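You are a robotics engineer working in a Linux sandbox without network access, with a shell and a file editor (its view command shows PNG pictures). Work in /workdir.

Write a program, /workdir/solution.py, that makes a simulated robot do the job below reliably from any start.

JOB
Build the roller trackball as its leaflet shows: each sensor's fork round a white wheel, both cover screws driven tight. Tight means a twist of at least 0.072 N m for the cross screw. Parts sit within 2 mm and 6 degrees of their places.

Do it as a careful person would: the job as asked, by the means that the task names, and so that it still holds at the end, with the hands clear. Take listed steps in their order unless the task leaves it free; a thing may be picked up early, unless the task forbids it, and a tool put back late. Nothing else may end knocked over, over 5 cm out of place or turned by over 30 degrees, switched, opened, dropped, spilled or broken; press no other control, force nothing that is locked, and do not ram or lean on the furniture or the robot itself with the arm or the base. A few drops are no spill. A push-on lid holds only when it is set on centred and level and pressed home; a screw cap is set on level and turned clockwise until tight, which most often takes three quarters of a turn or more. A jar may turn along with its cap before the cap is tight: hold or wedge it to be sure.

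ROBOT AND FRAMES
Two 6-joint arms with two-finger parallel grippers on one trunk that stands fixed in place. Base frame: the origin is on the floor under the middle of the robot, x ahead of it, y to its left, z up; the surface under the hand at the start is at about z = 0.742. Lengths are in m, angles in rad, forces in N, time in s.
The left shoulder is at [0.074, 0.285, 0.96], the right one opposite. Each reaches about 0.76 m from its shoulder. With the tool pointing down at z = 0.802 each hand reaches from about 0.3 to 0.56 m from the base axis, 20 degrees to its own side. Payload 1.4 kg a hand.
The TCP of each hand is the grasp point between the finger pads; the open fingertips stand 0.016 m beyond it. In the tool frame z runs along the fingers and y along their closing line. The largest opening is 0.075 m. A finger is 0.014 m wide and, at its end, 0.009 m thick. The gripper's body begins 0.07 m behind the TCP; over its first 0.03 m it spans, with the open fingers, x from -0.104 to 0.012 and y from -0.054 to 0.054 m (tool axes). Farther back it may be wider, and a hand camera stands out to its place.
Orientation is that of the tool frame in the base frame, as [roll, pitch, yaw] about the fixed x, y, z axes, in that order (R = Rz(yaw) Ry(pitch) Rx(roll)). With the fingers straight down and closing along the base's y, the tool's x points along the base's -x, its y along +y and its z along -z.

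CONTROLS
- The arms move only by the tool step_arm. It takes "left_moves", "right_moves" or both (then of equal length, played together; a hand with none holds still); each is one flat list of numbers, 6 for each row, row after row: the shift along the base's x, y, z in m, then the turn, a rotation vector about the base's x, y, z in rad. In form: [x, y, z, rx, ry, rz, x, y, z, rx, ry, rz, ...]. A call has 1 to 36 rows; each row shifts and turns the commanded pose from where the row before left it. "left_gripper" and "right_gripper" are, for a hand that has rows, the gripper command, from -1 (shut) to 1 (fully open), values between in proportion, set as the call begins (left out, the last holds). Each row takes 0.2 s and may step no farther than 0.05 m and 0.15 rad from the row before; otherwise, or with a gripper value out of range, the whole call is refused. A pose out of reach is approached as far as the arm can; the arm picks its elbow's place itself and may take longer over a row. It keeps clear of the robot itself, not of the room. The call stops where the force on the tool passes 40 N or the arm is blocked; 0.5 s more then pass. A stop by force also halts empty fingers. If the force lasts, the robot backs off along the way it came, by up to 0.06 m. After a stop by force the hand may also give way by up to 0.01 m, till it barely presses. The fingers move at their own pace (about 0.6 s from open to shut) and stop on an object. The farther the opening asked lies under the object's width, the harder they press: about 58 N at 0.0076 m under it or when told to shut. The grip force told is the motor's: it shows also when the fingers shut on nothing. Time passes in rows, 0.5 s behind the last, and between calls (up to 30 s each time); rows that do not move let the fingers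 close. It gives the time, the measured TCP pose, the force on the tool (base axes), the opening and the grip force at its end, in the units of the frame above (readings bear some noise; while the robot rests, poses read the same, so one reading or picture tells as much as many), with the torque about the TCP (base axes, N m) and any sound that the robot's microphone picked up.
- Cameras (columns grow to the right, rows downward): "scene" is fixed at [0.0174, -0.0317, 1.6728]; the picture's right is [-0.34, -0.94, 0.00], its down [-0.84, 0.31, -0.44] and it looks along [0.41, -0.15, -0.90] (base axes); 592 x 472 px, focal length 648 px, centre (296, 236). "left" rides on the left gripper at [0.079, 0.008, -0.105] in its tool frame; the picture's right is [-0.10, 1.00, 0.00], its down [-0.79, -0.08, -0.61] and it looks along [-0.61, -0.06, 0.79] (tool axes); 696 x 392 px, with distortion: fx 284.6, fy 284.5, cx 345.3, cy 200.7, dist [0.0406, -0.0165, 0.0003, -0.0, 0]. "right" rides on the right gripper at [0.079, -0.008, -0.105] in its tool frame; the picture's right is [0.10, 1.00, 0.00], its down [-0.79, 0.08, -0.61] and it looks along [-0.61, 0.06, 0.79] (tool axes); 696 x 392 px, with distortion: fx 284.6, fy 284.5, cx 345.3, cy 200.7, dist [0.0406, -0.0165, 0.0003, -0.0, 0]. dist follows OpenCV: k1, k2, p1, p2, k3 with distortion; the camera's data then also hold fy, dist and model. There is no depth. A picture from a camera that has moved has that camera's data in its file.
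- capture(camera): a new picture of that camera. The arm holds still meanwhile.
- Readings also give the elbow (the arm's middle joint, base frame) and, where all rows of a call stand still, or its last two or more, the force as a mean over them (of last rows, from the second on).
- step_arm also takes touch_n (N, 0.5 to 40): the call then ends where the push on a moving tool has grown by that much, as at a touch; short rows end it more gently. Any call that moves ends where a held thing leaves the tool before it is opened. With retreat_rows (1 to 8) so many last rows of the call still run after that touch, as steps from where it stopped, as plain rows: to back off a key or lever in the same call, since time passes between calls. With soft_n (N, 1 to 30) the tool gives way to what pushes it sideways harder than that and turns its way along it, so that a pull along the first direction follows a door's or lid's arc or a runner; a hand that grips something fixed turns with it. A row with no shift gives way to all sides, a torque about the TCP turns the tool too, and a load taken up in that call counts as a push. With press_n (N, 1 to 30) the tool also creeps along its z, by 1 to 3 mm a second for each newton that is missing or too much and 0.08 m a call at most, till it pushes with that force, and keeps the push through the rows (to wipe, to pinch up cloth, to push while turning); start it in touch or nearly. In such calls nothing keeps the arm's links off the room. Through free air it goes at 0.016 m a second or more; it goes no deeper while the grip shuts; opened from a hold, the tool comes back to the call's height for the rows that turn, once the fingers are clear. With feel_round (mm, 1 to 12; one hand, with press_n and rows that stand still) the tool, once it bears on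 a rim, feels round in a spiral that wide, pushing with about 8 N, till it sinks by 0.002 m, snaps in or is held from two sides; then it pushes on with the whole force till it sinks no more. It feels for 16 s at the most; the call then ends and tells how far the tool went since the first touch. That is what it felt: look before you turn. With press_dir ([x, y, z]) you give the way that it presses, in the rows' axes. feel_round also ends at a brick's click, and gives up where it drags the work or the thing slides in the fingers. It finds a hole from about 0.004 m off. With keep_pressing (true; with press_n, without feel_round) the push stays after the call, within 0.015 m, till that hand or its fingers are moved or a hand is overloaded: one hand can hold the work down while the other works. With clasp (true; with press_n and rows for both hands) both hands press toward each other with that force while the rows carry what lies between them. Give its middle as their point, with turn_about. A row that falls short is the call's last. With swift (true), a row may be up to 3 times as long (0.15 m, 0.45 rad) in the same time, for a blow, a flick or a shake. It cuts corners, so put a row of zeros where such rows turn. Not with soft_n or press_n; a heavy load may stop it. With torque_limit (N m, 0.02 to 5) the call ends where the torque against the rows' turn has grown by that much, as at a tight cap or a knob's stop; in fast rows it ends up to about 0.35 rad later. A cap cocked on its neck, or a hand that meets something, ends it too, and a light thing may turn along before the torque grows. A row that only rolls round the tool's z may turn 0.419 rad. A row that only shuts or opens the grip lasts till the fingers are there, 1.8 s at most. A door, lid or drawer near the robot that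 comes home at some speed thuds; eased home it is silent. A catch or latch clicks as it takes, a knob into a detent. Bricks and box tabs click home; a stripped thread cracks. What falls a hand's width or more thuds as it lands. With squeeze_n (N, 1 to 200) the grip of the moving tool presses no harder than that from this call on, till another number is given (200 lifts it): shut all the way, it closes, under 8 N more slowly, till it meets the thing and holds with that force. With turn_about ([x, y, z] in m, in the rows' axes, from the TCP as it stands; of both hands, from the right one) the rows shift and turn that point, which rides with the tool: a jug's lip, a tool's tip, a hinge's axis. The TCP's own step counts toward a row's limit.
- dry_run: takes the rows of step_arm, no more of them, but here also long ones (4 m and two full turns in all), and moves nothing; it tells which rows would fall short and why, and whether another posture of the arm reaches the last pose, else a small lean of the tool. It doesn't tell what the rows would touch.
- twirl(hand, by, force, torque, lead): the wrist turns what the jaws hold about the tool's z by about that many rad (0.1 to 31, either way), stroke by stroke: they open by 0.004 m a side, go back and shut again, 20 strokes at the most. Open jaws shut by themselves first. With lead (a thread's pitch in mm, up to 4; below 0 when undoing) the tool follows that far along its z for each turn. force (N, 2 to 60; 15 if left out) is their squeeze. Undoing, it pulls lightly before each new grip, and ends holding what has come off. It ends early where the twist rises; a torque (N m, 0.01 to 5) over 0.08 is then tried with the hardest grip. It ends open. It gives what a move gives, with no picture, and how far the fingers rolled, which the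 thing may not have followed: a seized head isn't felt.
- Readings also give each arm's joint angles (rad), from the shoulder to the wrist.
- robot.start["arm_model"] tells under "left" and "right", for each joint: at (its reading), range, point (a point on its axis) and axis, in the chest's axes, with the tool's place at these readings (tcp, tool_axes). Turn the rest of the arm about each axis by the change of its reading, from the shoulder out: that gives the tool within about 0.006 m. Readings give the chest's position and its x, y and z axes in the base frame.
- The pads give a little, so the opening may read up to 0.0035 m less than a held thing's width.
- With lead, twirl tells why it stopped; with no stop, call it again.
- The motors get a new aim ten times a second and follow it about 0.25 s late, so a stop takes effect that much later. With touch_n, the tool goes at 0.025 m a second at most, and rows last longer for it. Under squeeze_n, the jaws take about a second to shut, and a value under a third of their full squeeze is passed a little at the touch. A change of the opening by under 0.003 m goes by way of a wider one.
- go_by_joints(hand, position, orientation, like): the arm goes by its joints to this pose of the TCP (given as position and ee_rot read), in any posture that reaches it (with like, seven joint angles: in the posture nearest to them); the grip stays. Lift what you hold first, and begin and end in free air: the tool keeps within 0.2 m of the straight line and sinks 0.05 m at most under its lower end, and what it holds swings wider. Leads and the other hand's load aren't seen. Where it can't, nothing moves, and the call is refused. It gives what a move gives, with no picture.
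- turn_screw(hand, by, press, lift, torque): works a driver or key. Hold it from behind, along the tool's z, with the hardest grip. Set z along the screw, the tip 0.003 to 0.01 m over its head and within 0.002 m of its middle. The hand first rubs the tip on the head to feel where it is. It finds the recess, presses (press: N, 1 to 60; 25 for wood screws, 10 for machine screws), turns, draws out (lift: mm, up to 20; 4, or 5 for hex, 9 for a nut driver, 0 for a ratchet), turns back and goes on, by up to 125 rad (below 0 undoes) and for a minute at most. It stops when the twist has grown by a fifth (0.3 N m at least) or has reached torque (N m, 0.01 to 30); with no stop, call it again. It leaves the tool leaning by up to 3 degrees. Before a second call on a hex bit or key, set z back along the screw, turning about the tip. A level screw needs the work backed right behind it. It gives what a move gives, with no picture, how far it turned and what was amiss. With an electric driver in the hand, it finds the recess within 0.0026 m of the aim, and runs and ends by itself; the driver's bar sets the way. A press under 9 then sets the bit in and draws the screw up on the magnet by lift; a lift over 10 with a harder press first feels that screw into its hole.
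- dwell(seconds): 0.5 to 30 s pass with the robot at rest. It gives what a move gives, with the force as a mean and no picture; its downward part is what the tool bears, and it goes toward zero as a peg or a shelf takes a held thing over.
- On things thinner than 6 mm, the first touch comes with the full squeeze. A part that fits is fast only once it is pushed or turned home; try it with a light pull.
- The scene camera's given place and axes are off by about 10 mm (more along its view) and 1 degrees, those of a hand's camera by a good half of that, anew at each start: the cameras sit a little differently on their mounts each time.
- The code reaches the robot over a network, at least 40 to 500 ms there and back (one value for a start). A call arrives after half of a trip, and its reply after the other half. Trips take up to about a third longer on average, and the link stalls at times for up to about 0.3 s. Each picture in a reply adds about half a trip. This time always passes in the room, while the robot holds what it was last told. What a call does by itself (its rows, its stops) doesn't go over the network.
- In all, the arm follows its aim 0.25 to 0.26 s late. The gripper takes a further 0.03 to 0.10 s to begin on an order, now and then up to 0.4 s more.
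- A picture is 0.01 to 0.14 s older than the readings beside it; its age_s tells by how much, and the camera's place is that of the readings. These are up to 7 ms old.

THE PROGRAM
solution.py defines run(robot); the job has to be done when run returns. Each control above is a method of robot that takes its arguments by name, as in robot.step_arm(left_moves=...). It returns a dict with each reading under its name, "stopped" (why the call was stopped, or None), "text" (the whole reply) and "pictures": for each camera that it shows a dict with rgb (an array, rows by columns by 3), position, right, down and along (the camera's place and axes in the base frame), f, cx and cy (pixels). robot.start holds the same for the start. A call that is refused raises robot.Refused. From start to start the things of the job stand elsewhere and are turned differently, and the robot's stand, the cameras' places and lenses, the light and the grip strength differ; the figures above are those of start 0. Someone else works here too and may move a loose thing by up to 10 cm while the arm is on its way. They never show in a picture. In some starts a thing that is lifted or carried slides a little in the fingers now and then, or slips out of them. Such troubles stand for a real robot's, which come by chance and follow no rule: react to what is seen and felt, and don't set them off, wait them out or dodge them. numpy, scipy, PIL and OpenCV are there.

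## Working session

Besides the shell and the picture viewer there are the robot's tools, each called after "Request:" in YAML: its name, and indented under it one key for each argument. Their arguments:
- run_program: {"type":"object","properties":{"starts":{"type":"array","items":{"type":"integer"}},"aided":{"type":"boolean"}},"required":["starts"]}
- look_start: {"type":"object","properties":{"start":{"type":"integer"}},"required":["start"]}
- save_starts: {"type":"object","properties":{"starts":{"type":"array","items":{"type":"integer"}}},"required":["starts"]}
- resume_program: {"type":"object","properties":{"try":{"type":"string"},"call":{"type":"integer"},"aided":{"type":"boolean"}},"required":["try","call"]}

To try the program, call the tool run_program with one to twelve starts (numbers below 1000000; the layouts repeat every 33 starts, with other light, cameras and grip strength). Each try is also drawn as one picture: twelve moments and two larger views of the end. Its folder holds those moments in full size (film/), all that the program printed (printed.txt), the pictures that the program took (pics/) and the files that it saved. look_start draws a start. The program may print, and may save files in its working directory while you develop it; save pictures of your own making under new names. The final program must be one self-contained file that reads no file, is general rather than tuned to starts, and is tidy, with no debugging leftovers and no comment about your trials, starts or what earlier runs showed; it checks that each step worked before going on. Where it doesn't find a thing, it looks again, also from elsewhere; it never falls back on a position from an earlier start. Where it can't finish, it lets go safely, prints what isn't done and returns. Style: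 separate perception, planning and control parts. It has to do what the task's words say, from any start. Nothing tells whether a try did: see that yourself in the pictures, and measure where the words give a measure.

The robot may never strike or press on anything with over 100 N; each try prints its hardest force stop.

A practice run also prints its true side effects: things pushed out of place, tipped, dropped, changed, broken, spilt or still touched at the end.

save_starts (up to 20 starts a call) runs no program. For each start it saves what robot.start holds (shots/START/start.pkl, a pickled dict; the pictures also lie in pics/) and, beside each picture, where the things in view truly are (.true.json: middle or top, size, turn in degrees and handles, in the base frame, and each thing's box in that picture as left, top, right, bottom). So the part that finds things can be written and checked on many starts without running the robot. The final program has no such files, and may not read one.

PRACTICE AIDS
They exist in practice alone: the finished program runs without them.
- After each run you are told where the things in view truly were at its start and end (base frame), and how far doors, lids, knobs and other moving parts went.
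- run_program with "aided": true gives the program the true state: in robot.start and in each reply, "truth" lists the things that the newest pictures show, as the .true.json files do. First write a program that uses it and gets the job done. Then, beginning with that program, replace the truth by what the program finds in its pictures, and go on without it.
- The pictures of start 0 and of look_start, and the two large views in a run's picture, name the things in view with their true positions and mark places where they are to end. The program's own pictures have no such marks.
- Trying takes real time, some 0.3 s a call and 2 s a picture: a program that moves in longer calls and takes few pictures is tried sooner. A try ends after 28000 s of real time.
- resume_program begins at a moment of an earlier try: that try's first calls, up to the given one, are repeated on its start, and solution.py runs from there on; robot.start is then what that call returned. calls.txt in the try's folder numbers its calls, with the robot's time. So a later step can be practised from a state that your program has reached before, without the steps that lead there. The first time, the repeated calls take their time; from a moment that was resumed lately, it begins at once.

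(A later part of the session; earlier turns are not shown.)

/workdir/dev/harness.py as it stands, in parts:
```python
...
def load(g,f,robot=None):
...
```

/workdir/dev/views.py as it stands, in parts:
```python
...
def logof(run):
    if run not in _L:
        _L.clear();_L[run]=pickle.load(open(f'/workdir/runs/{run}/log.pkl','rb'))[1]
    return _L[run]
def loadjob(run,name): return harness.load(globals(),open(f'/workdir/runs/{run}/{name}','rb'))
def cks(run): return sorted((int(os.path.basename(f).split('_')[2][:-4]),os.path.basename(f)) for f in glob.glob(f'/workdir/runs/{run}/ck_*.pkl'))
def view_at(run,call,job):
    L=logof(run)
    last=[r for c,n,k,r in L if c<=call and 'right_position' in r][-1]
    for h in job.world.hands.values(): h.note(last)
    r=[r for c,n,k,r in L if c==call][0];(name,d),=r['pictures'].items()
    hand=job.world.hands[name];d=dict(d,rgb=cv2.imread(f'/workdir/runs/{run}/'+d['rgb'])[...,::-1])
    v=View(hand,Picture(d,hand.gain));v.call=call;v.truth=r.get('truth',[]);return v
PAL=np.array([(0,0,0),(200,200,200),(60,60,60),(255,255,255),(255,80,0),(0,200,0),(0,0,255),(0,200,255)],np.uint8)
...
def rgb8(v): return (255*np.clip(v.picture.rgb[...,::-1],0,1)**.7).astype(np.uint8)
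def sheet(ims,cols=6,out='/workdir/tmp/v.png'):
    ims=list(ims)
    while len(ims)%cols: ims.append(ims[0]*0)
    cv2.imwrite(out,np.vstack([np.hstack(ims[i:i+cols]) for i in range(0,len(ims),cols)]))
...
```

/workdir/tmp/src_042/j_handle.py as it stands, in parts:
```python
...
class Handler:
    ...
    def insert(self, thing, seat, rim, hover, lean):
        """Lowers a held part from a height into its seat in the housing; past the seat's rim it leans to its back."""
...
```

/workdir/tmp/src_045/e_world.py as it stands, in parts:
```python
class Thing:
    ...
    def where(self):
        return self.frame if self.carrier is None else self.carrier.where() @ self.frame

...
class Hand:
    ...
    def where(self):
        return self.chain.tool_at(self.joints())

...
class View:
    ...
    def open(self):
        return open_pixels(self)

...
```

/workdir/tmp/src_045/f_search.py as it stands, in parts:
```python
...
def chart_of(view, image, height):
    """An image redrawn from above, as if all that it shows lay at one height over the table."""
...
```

```bash
cd /workdir && awk '/#176 /{f=1} /#195/{f=0} f' runs/045_start148/trace.txt | cut -c1-150; cat tmp/pics.py | head -12; python tmp/pics.py 045_start148 179,181,197,205 1
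```

```text
  #176 r move16 err [0.1 0.1 0.6 0.0 -0.1 0.0] at [ 260.1 -339.9  980.6]
  #178 l move12 err [0.0 -0.0 1.1 -0.1 0.4 0.2] at [383.6 211.8 810.5]
  #179 obs housing ok 0.76 n819 [-1.6 -0.5 -1.0 0.1 0.1 -0.2]
  #179 obs screwdriver ok 0.56 n182 [0.2 0.3 -0.1 -0.0 0.1 -0.0]
  #179 obs sensor 1 ok 1.03 n111 [1.0 -1.0 -0.0 -0.0 0.0 0.5]
  #180 l move9 err [0.5 -0.2 11.1 -0.0 0.0 0.1] at [385.2 212.1 785.4]
  #181 obs housing ok 0.72 n623 [-0.1 0.4 -0.9 0.0 0.1 0.0]
  #181 obs sensor 1 ok 0.88 n94 [-0.1 0.1 -0.2 -0.0 0.0 0.2]
  #182 l move1 err [0.7 -0.3 11.5 -0.2 -0.6 0.3] at [385.2 211.9 785.8]
  #183 l move1 err [0.6 -0.2 11.4 -0.2 -0.7 0.2] at [385.2 212.  785.7]
  #184 l move1 err [0.7 -0.1 11.4 -0.2 -0.6 0.1] at [385.3 212.2 785.7]
  #185 l move1 err [0.7 0.0 11.5 -0.0 -0.5 -0.1] at [385.3 212.3 785.9]
  #186 l move1 err [0.7 -0.4 11.5 -0.1 -0.7 -0.3] at [385.3 211.9 785.9]
  #187 l move1 err [0.6 -0.4 11.5 -0.2 -0.6 0.2] at [385.2 211.8 785.9]
  #188 l move1 err [0.6 -0.2 11.6 -0.2 -0.6 0.1] at [385.3 212.  786. ]
  #189 l move1 err [0.4 -0.8 11.7 -0.1 -0.6 -0.1] at [385.1 211.4 786.1]
  #190 l move1 err [0.7 -0.3 11.8 -0.3 -0.4 -0.1] at [385.4 211.9 786.2]
  #191 l move1 err [0.4 -0.5 11.9 -0.2 -0.6 0.1] at [385.2 211.7 786.3]
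  #192 jaws 0 -> 0.0 45.0N
  #193 jaws 0.023 -> 22.7 0.0N
  #194 l move7 err [-1.4 -0.2 -1.2 -0.1 0.3 -0.0] at [382.3 209.2 820.1]
!! #194 fit the sensors: the sensor 1 is not where it was expected
   in fit_sensors > fit_all > fit_one_of > take
  #196 l move7 err [-1.2 2.3 -4.1 0.3 0.7 -0.4] at [391.  204.1 817. ]
  #197 obs screwdriver ok 0.65 n241 [-1.4 1.9 1.4 0.2 0.3 -0.0]
  #197 identify [387.  210.8 762. ] sensor 1 x1 1.08 - e1.16 [387.2 209.4 741.4 -0.7 0.7 57.2] | 1.08 L e1.16 [387.2 209.5 741.5 -0.7 0.7 57.1]
  #197 obs sensor 1 ok 1.17 n220 [-0.0 -0.0 -0.2 -0.0 0.0 -0.0]
  #199 l move22 err [2.2 -0.2 -2.7 -0.0 -0.2 0.2] at [380.1 205.4 818.4]
  #200 obs rest ok 0.95 n659 [-2.6 0.1 -0.9 -0.2 0.3 0.0]
  #200 identify [389.6 208.1 757.1] sensor 1 x2 1.09 L e1.00 [387.1 210.0 742.2 0.3 -1.7 58.2] | 1.09 - e1.00 [387.4 210.1 741.8 0.3 -2.1 58.3]
  #200 obs sensor 1 ok 0.86 n145 [0.3 0.1 0.5 0.4 -0.5 0.5]
  take sensor 1 left tool z [-0.15, 0.09, -0.98] x [-0.83, 0.53, 0.18]
  #202 l move17 err [0.2 -0.2 -3.1 -0.2 -0.0 -0.5] at [388.4 209.3 809.8]
  #203 obs screwdriver ok 0.57 n199 [-1.8 1.0 -0.8 0.2 0.3 -0.2]
  #203 obs sensor 1 ok 1.18 n151 [-0.2 0.1 0.1 -0.2 0.1 -0.1]
  #204 l move9 err [1.8 0.3 17.2 0.1 -0.4 0.0] at [389.5 209.9 795.1]
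  #205 obs screwdriver FAIL 0.50 n167 [1.3 0.2 -0.4 -0.0 -0.1 0.1]
  #205 obs sensor 1 ok 1.03 n122 [0.7 -0.8 -0.2 -0.2 -0.1 0.1]
  #206 l move1 err [1.1 -0.3 17.5 -0.1 -0.4 -0.1] at [388.5 209.3 795.3]
  #207 l move1 err [1.3 0.1 17.8 0.0 -0.3 -0.0] at [388.8 209.8 795.5]
  #208 l move1 err [1.0 -0.1 17.9 0.0 -0.8 0.2] at [388.6 209.5 795.6]
  #209 l move1 err [1.0 -0.5 18.2 -0.1 -0.5 -0.1] at [388.6 209.1 795.9]
  #210 l move1 err [1.3 0.1 18.5 -0.0 -0.2 0.1] at [389.  209.6 796.2]
  #211 l move1 err [1.2 0.1 18.8 0.1 -0.5 0.3] at [389.  209.6 796.4]
  #212 l move1 err [1.2 0.1 18.9 0.2 -0.5 0.2] at [389.1 209.6 796.5]
  #213 l move1 err [1.4 0.2 19.2 0.2 -0.4 0.2] at [389.4 209.7 796.8]
  #214 l move1 err [1.4 0.4 19.7 0.2 -0.6 0.1] at [389.5 209.8 797.3]
  #215 l move1 err [1.4 0.3 19.9 0.1 -0.4 -0.0] at [389.6 209.7 797.5]
  #216 jaws 0 -> 0.0 40.1N
  #217 jaws 0.023 -> 23.0 0.1N
  #218 l move7 err [-0.2 -0.5 0.6 -0.1 0.1 0.0] at [390.6 202.3 820.2]
!! #218 fit the sensors: the sensor 1 is not where it was expected
   in fit_sensors > fit_all > fit_one_of > take
  #220 l move10 err [2.0 -1.6 -0.6 -0.5 -0.6 -0.6] at [379.6 213.5 820.5]
  #221 obs housing ok 0.74 n852 [0.6 0.6 -0.6 -0.0 -0.0 0.1]
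  #221 obs screwdriver ok 0.61 n199 [0.2 -0.0 0.2 0.0 0.0 -0.0]
  #221 identify [386.7 209.8 762. ] sensor 1 x1 1.13 L e1.06 [386.3 211.2 743.2 -0.5 -0.4 61.6] | 1.09 - e0.95 [386.0 211.1 743.5 -1.0 -0.1 58.1]
  #221 obs sensor 1 ok 0.94 n101 [-0.2 -0.5 0.0 -0.0 0.0 -2.4]
  take sensor 1 left tool z [0.15, -0.09, -0.98] x [-0.85, 0.5, -0.17]
  #223 l move3 err [-1.0 -0.8 -5.3 0.0 0.4 -0.5] at [383.  211.6 807.5]
  #224 obs housing ok 0.73 n715 [-1.2 -0.7 0.4 -0.1 0.0 -0.1]
  #224 obs screwdriver ok 0.65 n187 [0.2 -0.2 0.1 0.0 -0.0 -0.0]
  #224 obs sensor 1 ok 1.02 n109 [-0.3 0.0 0.0 -0.0 -0.0 -0.2]
  #225 l move8 err [0.4 0.2 7.6 0.1 0.1 0.3] at [384.1 212.4 785.5]
  #226 obs housing ok 0.76 n609 [-0.4 0.3 -1.1 0.1 0.1 -0.0]
  #226 obs sensor 1 ok 0.86 n92 [0.1 -0.0 0.1 -0.0 0.0 0.0]
  #227 l move1 err [0.3 0.6 8.0 -0.2 -0.3 0.2] at [384.  213.  785.9]
  #228 l move1 err [0.4 0.6 8.0 0.1 -0.5 0.4] at [384.1 213.  785.9]
  #229 l move1 err [0.3 0.7 8.1 0.2 -0.4 0.1] at [384.  213.1 786. ]
  #230 l move1 err [0.3 0.6 8.2 0.0 -0.4 0.0] at [384. 213. 786.]
  #231 l move1 err [0.2 0.4 8.3 0.1 -0.5 -0.1] at [383.9 212.8 786.2]
  #232 l move1 err [0.3 0.4 8.1 -0.0 -0.4 -0.3] at [384.  212.8 786. ]
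  #233 l move1 err [0.3 0.4 8.2 0.1 -0.4 0.0] at [384.  212.8 786.1]
  #234 l move1 err [0.3 0.5 8.2 0.0 -0.5 0.0] at [384.  212.9 786.1]
  #235 l move1 err [0.3 0.5 8.3 0.1 -0.5 0.0] at [384.  212.9 786.2]
  #236 l move1 err [0.3 0.6 8.4 0.0 -0.3 0.0] at [384.  212.9 786.3]
  #237 jaws 0 -> 0.0 44.3N
  #238 jaws 0.023 -> 22.8 0.0N
  #239 l move7 err [-0.3 1.0 0.0 -0.1 -0.2 0.0] at [385.9 213.9 821.6]
!! #239 fit the sensors: the sensor 1 is not where it was expected
   in fit_sensors > fit_all > fit_one_of > take
  #241 l move14 err [-1.4 -0.5 0.6 -0.1 -0.1 0.2] at [248.6 419.5 980.6]
  #243 l move17 err [0.0 -1.4 -6.0 -0.3 0.2 -0.4] at [391.5 200.3 815.1]
  #244 obs screwdriver ok 0.67 n251 [-0.8 0.8 1.0 0.1 0.2 0.1]
  #244 identify [386.3 210.7 762. ] sensor 1 x1 1.09 L e1.16 [386.5 209.8 741.4 -0.5 0.7 57.9] | 1.09 L e1.17 [386.6 209.9 741.5 -0.6 0.6 56.8]
  #244 obs sensor 1 ok 1.16 n218 [0.2 0.1 -0.4 0.0 0.1 -0.3]
  take sensor 1 left tool z [-0.0, -0.0, -1.0] x [-0.84, 0.54, 0.0]
  #246 l move7 err [1.3 -1.6 -0.6 -0.7 -0.4 -0.1] at [387.1 209.1 808.3]
  #247 obs housing ok 0.79 n840 [-0.2 -0.1 -1.0 -0.0 -0.1 -0.2]
  #247 obs screwdriver ok 0.61 n201 [0.2 0.3 0.2 0.0 -0.0 -0.0]
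  #247 obs sensor 1 ok 1.05 n113 [0.4 0.4 0.0 -0.0 0.0 0.3]
  #248 l move9 err [-0.6 -0.6 16.4 0.1 0.4 0.1] at [384.9 210.7 790.3]
  #249 obs screwdriver ok 0.57 n182 [0.6 -0.1 -0.9 0.0 -0.0 0.1]
  #249 obs sensor 1 ok 1.00 n107 [-0.5 0.1 -0.4 -0.0 0.1 0.1]
  #250 l move1 err [-0.5 -0.2 17.8 0.0 0.0 -0.0] at [384.6 211.1 791.7]
  #251 l move1 err [-0.6 -0.8 18.2 -0.1 -0.0 0.1] at [384.6 210.4 792. ]
  #252 l move1 err [-0.5 -0.1 18.3 0.1 -0.1 -0.1] at [384.7 211.1 792.1]
  #253 l move1 err [-0.4 0.1 19.1 0.1 0.1 0.2] at [384.9 211.2 792.9]
  #254 l move1 err [-0.5 -0.0 19.3 -0.0 -0.1 0.1] at [384.9 211.  793.1]
  #255 l move1 err [-0.5 0.0 19.7 0.1 0.0 0.1] at [385.  211.  793.5]
  #256 l move1 err [-0.5 -0.5 20.3 0.1 0.1 0.1] at [385.1 210.4 794.1]
  #257 l move1 err [-0.6 -0.3 20.4 0.3 -0.3 -0.2] at [385.1 210.6 794.2]
  #258 l move1 err [-0.6 -0.1 20.7 -0.2 -0.1 0.0] at [385.2 210.7 794.4]
  #259 l move1 err [-0.4 -0.9 18.2 0.1 -0.0 0.1] at [384.8 210.1 792.8]
  #260 jaws 0 -> 0.1 40.8N
  #261 jaws 0.023 -> 22.8 0.1N
  #262 l move7 err [0.1 -0.0 0.4 -0.3 -0.5 0.0] at [385.  207.6 828.1]
!! #262 fit the sensors: the sensor 1 is not where it was expected
   in fit_sensors > fit_all > fit_one_of > take
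  #264 l move14 err [-0.1 -1.3 0.5 -0.3 0.1 0.0] at [249.9 418.7 980.5]
  #266 l move17 err [-0.3 0.1 -5.3 -0.2 0.4 -0.7] at [391.1 201.8 815.8]
  #267 obs screwdriver ok 0.68 n254 [-1.1 0.8 1.4 0.1 0.2 -0.0]
  #267 identify [386.1 210.7 762. ] sensor 1 x1 1.10 L e1.17 [386.5 210.0 741.3 -0.3 0.5 57.6] | 1.10 - e1.16 [386.5 210.0 741.2 -0.4 0.4 58.0]
  #267 obs sensor 1 ok 1.15 n214 [0.2 0.1 -0.2 0.0 0.1 0.6]
  take sensor 1 left tool z [0.29, -0.18, -0.94] x [-0.8, 0.49, -0.34]
  #269 l move11 err [1.7 -1.2 0.8 -0.3 -0.2 -0.0] at [384.2 211.6 810.2]
  #270 obs housing ok 0.78 n790 [0.2 0.3 -0.9 0.1 0.1 0.1]
  #270 obs cover ok 0.79 n232 [0.0 -0.1 -0.1 0.0 -0.0 0.0]
  #270 obs rest ok 0.96 n869 [-0.2 0.0 0.2 0.0 -0.0 -0.0]
  #270 obs screwdriver ok 0.64 n140 [0.0 0.1 0.1 0.0 0.0 0.0]
  #270 obs sensor 1 ok 0.97 n104 [0.3 0.5 0.0 -0.0 0.0 0.3]
  #271 l move9 err [-0.5 1.0 5.2 0.2 0.3 0.2] at [381.7 214.2 779.5]
  #272 obs housing ok 0.76 n592 [-0.9 0.2 -0.8 -0.0 0.2 0.1]
  #272 obs sensor 1 ok 0.58 n61 [-0.1 -0.3 -0.3 -0.0 0.0 -0.0]
  #273 l move1 err [0.2 1.3 6.0 0.2 -0.2 0.1] at [382.6 214.5 780.3]
  #274 l move1 err [0.1 1.0 6.0 0.3 -0.4 0.1] at [382.5 214.3 780.3]
  #275 l move1 err [0.0 0.6 6.0 0.3 -0.3 0.1] at [382.4 213.9 780.3]
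  #276 l move1 err [0.1 0.9 6.0 0.1 -0.3 0.1] at [382.5 214.1 780.3]
  #277 l move1 err [0.1 0.8 6.1 0.1 -0.3 0.1] at [382.5 214.1 780.4]
  #278 l move1 err [0.0 0.7 6.1 0.2 -0.3 0.1] at [382.4 214.  780.4]
  #279 l move1 err [0.0 0.5 6.1 0.2 -0.3 0.1] at [382.4 213.8 780.4]
  #280 l move1 err [0.0 0.6 6.1 0.1 -0.3 0.1] at [382.4 213.8 780.4]
  #281 l move1 err [0.1 0.8 6.1 0.1 -0.3 0.1] at [382.5 214.1 780.4]
  #282 l move1 err [0.0 0.6 6.1 0.2 -0.3 0.1] at [382.4 213.9 780.4]
  #283 jaws 0 -> 15.2 57.9N
  #284 l move9 err [1.6 -0.1 0.6 -0.1 -0.2 0.0] at [384.6 213.8 816.3]
  #285 held sensor 1 0.51 n49 | 0.55 n52 -> [-0.2 -0.0 -0.1 0.2 0.0 -0.1]
  #287 l move11 err [-1.1 0.5 -6.8 0.4 1.0 -0.2] at [366.1  -0.4 815. ]
  #289 r move12 err [-0.5 -1.2 -2.4 -0.5 0.2 0.2] at [ 320.9 -151.8  828.3]
  #290 obs rest ok 0.91 n452 [2.8 -0.9 2.0 -0.1 -0.4 -0.2]
  #290 obs housing ok 0.65 n735 [-0.0 0.1 0.1 -0.0 0.0 -0.0]
  #291 obs cover ok 0.66 n381 [-0.7 0.9 -1.1 0.2 0.1 -0.1]
  #291 obs rest ok 0.86 n623 [-0.0 0.1 -0.0 0.0 -0.0 -0.0]
  #291 obs housing ok 0.69 n1013 [0.1 0.0 -0.1 -0.0 -0.0 -0.0]
  #290 held sensor 1 0.42 n40 | 0.37 n34 -> [-0.0 -0.1 -0.0 0.0 0.1 -0.1]
  #291 obs sensor 1 ok 0.95 n143 [0.2 0.5 -0.8 4.5 -0.3 0.5]
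  #291 SIDE sensor 1 ok in tool [-1.3 0.0 1.4 -0.5 4.5 -0.4] vs housing [0.2 0.6 -0.9 4.5 -0.3 0.5]
  #292 l move5 err [-2.7 1.7 -3.6 0.5 0.7 0.1] at [366.1   2.  797.5]
  #293 obs rest ok 0.93 n460 [-0.6 0.0 -0.3 -0.1 0.0 0.1]
  #293 obs housing ok 0.68 n661 [-0.0 -0.0 0.1 -0.0 0.0 0.0]
  #294 obs cover ok 0.64 n368 [0.3 0.3 -0.0 0.1 -0.0 0.0]
  #294 obs rest ok 0.86 n595 [-0.0 0.0 -0.0 -0.0 -0.0 -0.0]
  #294 obs housing ok 0.69 n986 [0.1 0.1 -0.1 -0.0 -0.0 -0.0]
  #293 held sensor 1 0.38 n28 | 0.52 n42 -> [-4.2 -0.0 -2.8 0.4 4.4 -0.1]
  #294 obs sensor 1 ok 0.70 n110 [-0.2 -1.6 -1.1 -0.1 -0.2 -0.3]
  #294 SIDE sensor 1 ok in tool [-0.9 -0.2 1.7 -0.0 -0.1 0.4] vs housing [-0.2 -1.6 -1.1 -0.1 -0.2 -0.4]
  #295 l move1 err [0.1 -0.8 0.3 -0.2 -0.0 -0.0] at [369.4   1.  798.1]
  #296 l move1 err [-0.2 -0.5 0.0 -0.2 0.1 -0.4] at [369.2   1.1 798. ]
  #297 l move1 err [-0.1 -0.3 0.1 -0.1 0.0 -0.1] at [369.3   1.5 798. ]
  #298 l move1 err [-0.1 -0.2 0.0 -0.0 -0.0 -0.1] at [369.3   1.5 798. ]
  #299 l move10 err [0.5 -1.6 7.1 -0.4 -0.3 -0.1] at [368.8   0.8 797.3]
  #300 l move5 err [0.6 0.5 0.3 0.0 0.1 0.1] at [369.4   1.3 819.5]
  #301 obs rest ok 0.91 n437 [0.5 -0.4 0.4 -0.0 -0.0 -0.1]
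  #301 obs housing ok 0.65 n788 [0.1 0.1 -0.0 -0.0 -0.0 0.0]
  #302 obs cover ok 0.65 n370 [-0.1 -0.3 0.1 -0.0 -0.0 -0.0]
  #302 obs rest ok 0.88 n661 [-0.0 0.1 0.1 0.0 -0.0 -0.0]
  #302 obs housing ok 0.70 n1053 [0.0 -0.1 -0.1 -0.0 -0.0 -0.0]
  #301 held sensor 1 0.17 n15 | 0.31 n25
  #302 obs sensor 1 ok 1.07 n169 [-0.1 0.6 -1.9 -3.1 -0.5 -0.4]
  #302 SIDE sensor 1 ok in tool [2.8 -0.2 1.0 -0.2 -3.1 0.6] vs housing [-0.1 0.6 -1.9 -3.1 -0.4 -0.4]
  #303 l move6 err [-1.4 1.3 -5.7 0.2 0.4 0.1] at [368.1   4.  793.9]
  #304 obs rest ok 0.93 n480 [-0.3 -0.1 -0.0 -0.0 0.0 0.1]
  #304 obs housing ok 0.72 n698 [-0.1 0.0 -0.1 -0.0 -0.0 0.0]
  #305 obs cover ok 0.65 n373 [-0.0 0.1 0.0 0.0 -0.0 0.0]
  #305 obs rest ok 0.87 n600 [-0.0 0.0 0.0 -0.0 -0.0 -0.0]
  #305 obs housing ok 0.70 n1001 [0.0 -0.0 -0.1 -0.0 -0.0 0.0]
  #304 held sensor 1 0.17 n11 | 0.41 n26
  #305 obs sensor 1 ok 0.72 n106 [0.0 -0.4 0.1 0.1 -0.1 -0.1]
  #305 SIDE sensor 1 ok in tool [-0.4 -0.0 -0.0 -0.0 0.1 0.1] vs housing [-0.0 -0.3 0.2 0.1 -0.1 -0.1]
  #306 l move1 err [0.2 -0.4 0.2 0.0 -0.2 -0.5] at [368.    4.1 794.1]
  #307 l move10 err [-0.2 0.2 -1.7 -0.0 -0.1 0.1] at [368.3   3.8 789.8]
  #308 l move4 err [-0.6 -1.4 1.5 -0.3 0.1 -0.1] at [368.9   4.9 794.4]
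  #309 l move7 push err [-0.5 -1.8 2.4 -0.7 0.2 -0.7] at [368.6   4.4 786.9]
  release sensor 1 at [26.4 40.7 7.7 -1.1 0.0 -0.8]
  #310 jaws 0.023 -> 22.7 0.1N
  #311 l move9 err [-0.5 1.0 -0.3 -0.0 0.0 -0.1] at [368.5   5.8 821.5]
  #312 obs rest ok 0.92 n437 [0.5 -0.3 0.1 0.0 0.0 -0.1]
  #312 obs housing ok 0.70 n864 [0.2 0.0 -0.0 -0.0 0.0 0.0]
  #313 obs cover ok 0.65 n376 [-0.2 0.2 0.0 0.0 0.0 -0.0]
  #313 obs rest ok 0.90 n759 [0.0 0.1 0.2 0.0 0.0 -0.0]
  #313 obs housing ok 0.70 n1018 [-0.1 -0.1 -0.0 0.0 -0.0 -0.0]
  seats sensor 1: 0.63 n44 | 0.66 n45 | 0.73 n110 | 0.78 n118
  take sensor 2 right tool z [-0.34, 0.06, -0.94] x [-0.92, 0.18, 0.34]
  #315 l move20 err [-1.6 -0.0 0.6 0.3 0.1 0.2] at [248.4 420.  980.6]
  #317 r move8 err [0.0 -0.5 1.8 0.0 -0.2 0.1] at [ 194.  -128.5  814.1]
  #318 obs screwdriver FAIL 0.52 n152 [-1.9 0.5 -0.2 0.0 0.1 0.1]
  #318 obs sensor 2 ok 0.84 n110 [-0.1 -0.8 -0.2 -0.2 -0.0 0.0]
  #319 r move9 err [-0.7 -0.2 -0.6 -0.1 -0.1 -0.3] at [ 193.2 -128.1  776.7]
  #320 obs sensor 2 ok 0.41 n81 [0.2 0.2 -0.2 0.0 -0.0 0.1]
  #321 r move1 err [-0.2 0.0 -0.0 0.0 -0.1 0.2] at [ 193.7 -128.   777.2]
  #322 jaws 0 -> 14.3 57.9N
  #323 r move9 err [1.2 0.2 -0.0 0.1 -0.2 -0.1] at [ 194.6 -128.   812.4]
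  #325 r move24 err [0.5 1.3 0.3 0.5 0.0 -0.1] at [ 258.2 -329.3  812.7]
  #327 r move7 err [0.1 0.8 -1.1 0.3 0.3 0.2] at [ 257.7 -329.8  780.3]
  #328 r move4 push err [0.2 0.2 -0.1 0.0 0.2 -0.1] at [ 257.8 -330.4  776.3]
  #329 jaws 0.0256 -> 25.5 0.0N
  #330 r move9 err [0.4 -0.0 -0.1 -0.2 0.2 0.0] at [ 258.2 -330.3  811.2]
  #332 r move22 err [0.1 -0.3 -0.8 -0.1 0.1 -0.3] at [ 268.9 -340.   816.2]
  #333 obs cover ok 0.75 n422 [-0.6 1.8 -1.0 0.3 -0.0 -0.1]
  #333 identify [ 259.8 -334.5  757.9] sensor 2 x1 0.85 L e0.97 [255.3 -330.6 742.9 -0.4 0.2 84.7] | 0.84 L e0.96 [255.2 -330.6 743.0 -0.4 0.2 84.9]
  #333 obs sensor 2 ok 0.98 n123 [0.1 -0.1 0.3 -0.0 0.1 -0.0]
  #335 r move25 err [0.3 -0.5 1.0 -0.2 -0.1 0.1] at [ 260.1 -324.6  817.9]
  #336 identify [ 258.2 -330.7  757.9] sensor 2 x2 0.89 L e0.69 [255.5 -328.8 741.4 -0.8 -0.4 84.9] | 0.89 L e0.71 [255.5 -328.9 741.7 -0.6 -0.5 85.6]
  #336 obs sensor 2 ok 0.71 n155 [1.7 0.3 -0.1 -0.0 -0.3 0.2]
  #337 obs sensor 2 ok 0.73 n158 [-0.1 0.2 0.0 -0.1 0.0 0.1]
  take sensor 2 right tool z [-0.02, -0.17, -0.98] x [-0.09, -0.98, 0.17]
  #339 r move3 err [-0.2 1.0 -0.8 0.3 0.1 0.2] at [ 255.2 -328.2  812.5]
  #340 obs sensor 2 ok 0.57 n131 [-0.2 -0.0 -0.1 -0.0 0.0 0.3]
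  #341 r move9 err [1.0 -0.9 0.6 -0.3 -0.1 -0.0] at [ 256.3 -330.3  778.9]
  #342 obs sensor 2 ok 0.55 n104 [1.2 0.2 -0.3 -0.0 -0.2 0.3]
  #343 r move1 err [0.1 0.5 -0.1 0.2 0.2 -0.0] at [ 255.5 -328.7  778.2]
  #344 r move1 err [-0.0 -0.1 -0.1 0.0 0.0 -0.1] at [ 255.4 -329.4  778.1]
  #345 jaws 0 -> 8.6 57.7N
  #346 r move9 err [-1.2 -0.6 0.5 0.0 -0.1 -0.0] at [ 254.1 -329.9  813.7]
  #347 held sensor 2 0.80 n144 | 0.81 n148 -> [0.7 0.1 0.3 0.0 -0.4 -0.0]
  #349 r move7 err [0.8 0.9 -0.1 0.2 -0.2 0.2] at [ 259.1 -331.   813.2]
  #350 held sensor 2 1.01 n184 | 0.99 n184
  #351 r move7 err [-1.0 0.2 0.3 0.1 0.2 0.1] at [ 257.2 -331.7  782.6]
  #352 r move5 push err [-1.1 -0.6 0.5 -0.0 0.2 -0.2] at [ 257.1 -332.5  777.8]
  #353 jaws 0.0166 -> 16.4 0.0N
  #354 r move9 err [0.5 -0.6 -0.7 -0.0 0.0 -0.1] at [ 257.7 -332.7  812.2]
  #355 obs sensor 2 ok 0.86 n195 [-1.0 0.0 0.0 0.0 0.0 -0.3]
  take sensor 2 right tool z [-0.3, 0.17, -0.94] x [-0.81, 0.47, 0.34]
  #357 r move19 err [-0.7 -1.2 -0.7 -0.4 0.1 0.1] at [ 258.1 -337.3  812.9]
  #358 obs cover ok 0.79 n511 [0.1 1.3 -0.9 0.2 -0.0 0.0]
  #358 obs sensor 2 ok 1.04 n135 [0.8 0.1 -0.0 0.0 -0.0 0.5]
  #359 r move9 err [-0.3 -0.7 -0.3 -0.1 -0.1 -0.3] at [ 258.8 -336.1  778.2]
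  #360 obs cover ok 0.76 n336 [0.5 0.5 -0.2 -0.0 -0.0 0.0]
  #360 obs sensor 2 ok 0.91 n157 [-0.2 -0.2 0.0 -0.0 0.0 -0.3]
  #361 r move1 err [-0.1 -0.7 -0.0 -0.2 0.1 -0.3] at [ 259.1 -336.3  778.4]
  #362 r move1 err [0.1 -0.4 0.0 0.0 0.0 -0.2] at [ 259.3 -336.   778.4]
  #363 jaws 0 -> 15.0 57.9N
  #364 r move9 err [0.6 0.2 -1.1 0.0 0.2 -0.0] at [ 259.8 -335.8  812.3]
  #365 held sensor 2 1.07 n132 | 1.06 n136 -> [0.1 0.1 -0.0 0.2 0.1 -0.1]
  #367 r move16 err [-1.7 0.8 -1.3 -0.1 0.2 0.2] at [287.1 -57.  818.4]
  #369 l move18 err [-2.1 0.3 -3.5 -0.0 0.5 0.2] at [347.9  69.6 822.5]
  #370 obs cover ok 0.69 n424 [-1.7 0.3 1.0 0.0 0.2 -0.2]
  #370 obs screwdriver ok 0.61 n208 [0.1 -0.0 0.2 0.0 -0.0 -0.0]
  #370 obs housing ok 0.64 n587 [0.1 -0.1 0.0 0.0 -0.0 0.0]
  #371 obs cover ok 0.78 n234 [0.7 -1.4 -0.9 0.2 -0.1 0.4]
  #371 obs rest ok 0.92 n897 [0.4 -0.1 0.2 0.1 0.0 0.0]
  #371 obs housing ok 0.70 n879 [-0.0 -0.2 0.1 0.1 0.0 0.0]
  #370 held sensor 2 0.81 n102 | 0.76 n100 -> [-0.1 0.1 -0.0 0.2 0.1 -0.1]
  #371 obs sensor 2 ok 1.07 n128 [-0.3 0.3 1.9 -0.1 0.4 0.2]
  #371 SIDE sensor 2 ok in tool [1.0 -0.1 -1.6 0.4 -0.1 -0.1] vs housing [-0.3 0.4 1.8 -0.1 0.4 0.2]
  #372 r move6 err [-0.7 0.5 1.2 -0.1 0.1 0.1] at [290.3 -56.6 798.1]
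  #373 obs cover ok 0.66 n387 [0.8 0.7 -0.2 0.1 -0.0 0.2]
  #373 obs screwdriver ok 0.64 n204 [-0.3 0.0 -0.2 -0.0 -0.1 0.1]
  #373 obs housing ok 0.65 n616 [0.0 0.1 0.0 0.0 -0.0 -0.0]
  #374 obs cover ok 0.76 n219 [0.1 -0.3 -0.1 -0.0 0.0 0.0]
  #374 obs rest ok 0.93 n922 [-0.0 -0.0 0.2 0.0 0.0 0.0]
  #374 obs housing ok 0.70 n853 [0.1 -0.1 0.0 0.0 -0.0 -0.0]
  #373 held sensor 2 0.78 n96 | 0.82 n95
  #374 obs sensor 2 ok 0.82 n94 [-0.0 0.0 0.0 0.0 0.0 0.0]
  #374 SIDE sensor 2 ok in tool [0.0 -0.0 -0.0 0.0 0.0 -0.0] vs housing [-0.0 0.0 0.0 0.0 0.0 0.0]
  #375 r move1 err [-0.1 0.1 0.5 0.1 -0.0 0.2] at [291.5 -56.3 798.8]
  #376 r move1 err [-0.1 0.2 0.2 -0.0 0.1 -0.1] at [291.8 -56.  798.8]
  #377 r move10 err [0.3 -0.1 -0.1 0.0 -0.0 -0.1] at [289.6 -57.7 788.8]
  #378 r move4 err [1.5 0.1 0.0 0.0 -0.4 -0.2] at [288.1 -57.5 790.3]
  #379 r move6 push err [1.2 -0.5 1.5 0.1 -0.3 -0.1] at [288.  -57.7 783.5]
  release sensor 2 at [-41.7 -26.6 6.6 -0.2 -0.7 89.7]
  #380 jaws 0.023 -> 22.5 0.0N
  #381 r move9 err [0.4 0.2 -0.1 -0.0 -0.0 0.2] at [288.  -58.3 818.9]
  #382 obs cover ok 0.68 n403 [-0.1 -0.6 0.2 -0.1 -0.0 0.1]
  #382 obs screwdriver ok 0.63 n212 [-0.0 -0.0 -0.1 -0.0 -0.0 -0.0]
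  #382 obs housing ok 0.64 n594 [0.1 0.0 -0.0 0.0 0.0 -0.0]
  #383 obs cover ok 0.80 n250 [0.1 -0.2 -0.1 -0.0 -0.0 0.0]
  #383 obs rest ok 0.94 n944 [0.0 0.0 0.2 0.0 0.0 0.0]
  #383 obs housing ok 0.70 n878 [0.0 -0.1 0.0 0.0 -0.0 -0.0]
  seats sensor 2: 0.56 n65 | 0.73 n101 | 0.97 n105 | 0.92 n101
  #385 l move18 err [-0.4 0.8 0.7 0.2 -0.1 -0.2] at [249.6 420.8 980.7]
  #387 r move9 err [-0.2 0.1 -0.2 -0.2 -0.0 -0.1] at [321.7 -44.7 841. ]
  #388 obs rest ok 0.87 n889 [-0.7 1.0 1.6 0.1 0.2 -0.1]
  #388 obs screwdriver ok 0.66 n218 [-0.5 -0.3 0.0 -0.0 -0.1 0.1]
  #388 obs housing ok 0.65 n853 [0.1 0.3 -0.2 0.0 0.0 0.0]
  seats sensor 1 sensor 2 encoder roller 1 encoder roller 2 idler roller: 0.90 n137 | 0.91 n136 | 0.63 n84 | 0.64 n86 | 0.69 n179 | 0.70 n181 | 0.65 n
import sys,pickle,cv2,numpy as np
run=sys.argv[1];cs=[int(c) for c in sys.argv[2].split(',')];sc=float(sys.argv[3]) if len(sys.argv)>3 else 1
roi=[int(v) for v in sys.argv[4].split(',')] if len(sys.argv)>4 else None
S,L=pickle.load(open(f'/workdir/runs/{run}/log.pkl','rb'));ims=[]
for c,n,k,r in L:
    if c in cs and n=='capture':
        for p in r['pictures'].values():
            im=cv2.imread(f'/workdir/runs/{run}/'+p['rgb']) if isinstance(p['rgb'],str) else cv2.imdecode(p['rgb'],1)[...,::-1]
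            if roi: im=im[roi[1]:roi[3],roi[0]:roi[2]]
            im=cv2.resize((255*(im/255.)**.75).astype(np.uint8),None,fx=sc,fy=sc,interpolation=cv2.INTER_CUBIC);cv2.putText(im,f'#{c}',(2,14),0,.5,(0,255,255),1);ims.append(im)
h=max(i.shape[0] for i in ims);w=max(i.shape[1] for i in ims);cols=max(1,min(len(ims),1500//w));rows=-(-len(ims)//cols);M=np.zeros((rows*h,cols*w,3),np.uint8)
for k,i in enumerate(ims): M[k//cols*h:k//cols*h+i.shape[0],k%cols*w:k%cols*w+i.shape[1]]=i
```

View /workdir/tmp/v.png

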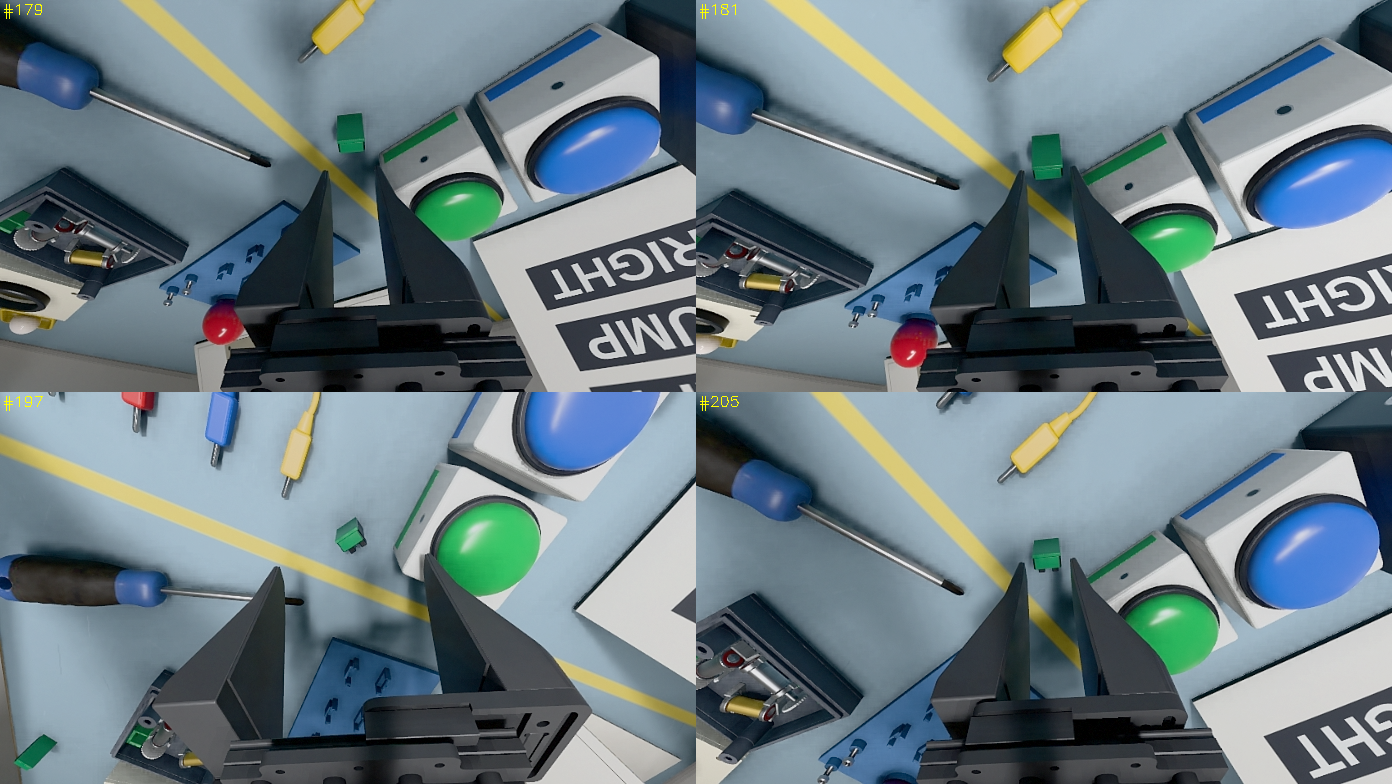

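```bash
cd /workdir && cat > tmp/t82.py <<'E'
import sys;sys.path.insert(0,'/workdir/dev')
from views import *
run=sys.argv[1];job=loadjob(run,cks(run)[1][1]);S=job.survey
calls=[c for c,n,k,r in logof(run) if n=='capture'][:9];V=[view_at(run,c,job) for c in calls]
def top(im): return cv2.resize(im[::-1,::-1][60:230,60:230],None,fx=2.6,fy=2.6,interpolation=0)
ims=[]
for v in V[6:9]: ims.append(top(chart_of(v,rgb8(v),0)))
im=np.where(S.bare[...,None],210,110)*np.ones(3);h=S.heights[S.heights>0];im[S.heights>0]=np.c_[60+0*h,200-np.clip(h*2500,0,200),230+0*h];ims.append(top(im.astype(np.uint8)))
for v in V[6:9]: ims.append(top(PAL[chart_of(v,v.tints,0)]))
ims.append(top(PAL[chart_of(V[3],V[3].tints,0)]))
sheet(ims,4)
E
python tmp/t82.py 045_start148; python - <<'E'
import json,glob
seen={}
for f in glob.glob('/workdir/shots/*/pics/*.true.json'):
    d=json.load(open(f));d=d if isinstance(d,list) else d.get('things',d)
    for t in d: seen.setdefault(t['name'],[]).append(t)
for n,L in seen.items():
    import numpy as np
    c=np.array([t.get('centre',t.get('middle')) for t in L]);print(n,len(L),L[0].get('size'),c.min(0).round(2),c.max(0).round(2))
E
```

```text
trackball housing 99 [0.112, 0.112, 0.041] [ 0.23 -0.33  0.76] [ 0.52 -0.01  0.76]
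encoder roller 198 [0.021, 0.021, 0.044] [ 0.4  -0.1   0.76] [0.56 0.17 0.76]
brass idler roller 99 [0.015, 0.015, 0.032] [ 0.4  -0.15  0.76] [0.56 0.06 0.76]
optical fork sensor 198 [0.016, 0.016, 0.028] [ 0.19 -0.44  0.76] [0.61 0.19 0.76]
red ball 99 [0.051, 0.051, 0.051] [ 0.43 -0.22  0.78] [ 0.6  -0.    0.78]
trackball cover 99 [0.112, 0.112, 0.031] [ 0.2  -0.3   0.76] [ 0.49 -0.16  0.76]
cross screw 189 [0.009, 0.009, 0.02] [ 0.37 -0.24  0.76] [0.53 0.02 0.76]
blue screwdriver 90 [0.204, 0.034, 0.031] [ 0.24 -0.01  0.76] [0.41 0.14 0.76]
roller rest 27 [0.224, 0.104, 0.019] [ 0.41 -0.14  0.75] [0.48 0.07 0.75]
yellow plug 63 [0.012, 0.012, 0.05] [0.29 0.13 0.75] [0.44 0.23 0.75]
blue plug 99 [0.012, 0.012, 0.05] [0.25 0.13 0.75] [0.4  0.23 0.75]
red plug 93 [0.012, 0.012, 0.05] [0.2  0.13 0.75] [0.35 0.23 0.75]
white trackball 90 [0.028, 0.028, 0.028] [ 0.26 -0.42  0.76] [ 0.49 -0.24  0.76]
green plug 66 [0.012, 0.012, 0.05] [0.21 0.13 0.75] [0.31 0.23 0.75]
yellow parts tray 63 [0.054, 0.054, 0.016] [ 0.26 -0.4   0.75] [ 0.48 -0.24  0.75]
trackball leaflet 9 [0.42, 0.193, 0.265] [ 0.61 -0.22  0.88] [ 0.63 -0.1   0.88]
wiring chart 3 [0.42, 0.193, 0.265] [0.62 0.32 0.88] [0.62 0.32 0.88]
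```

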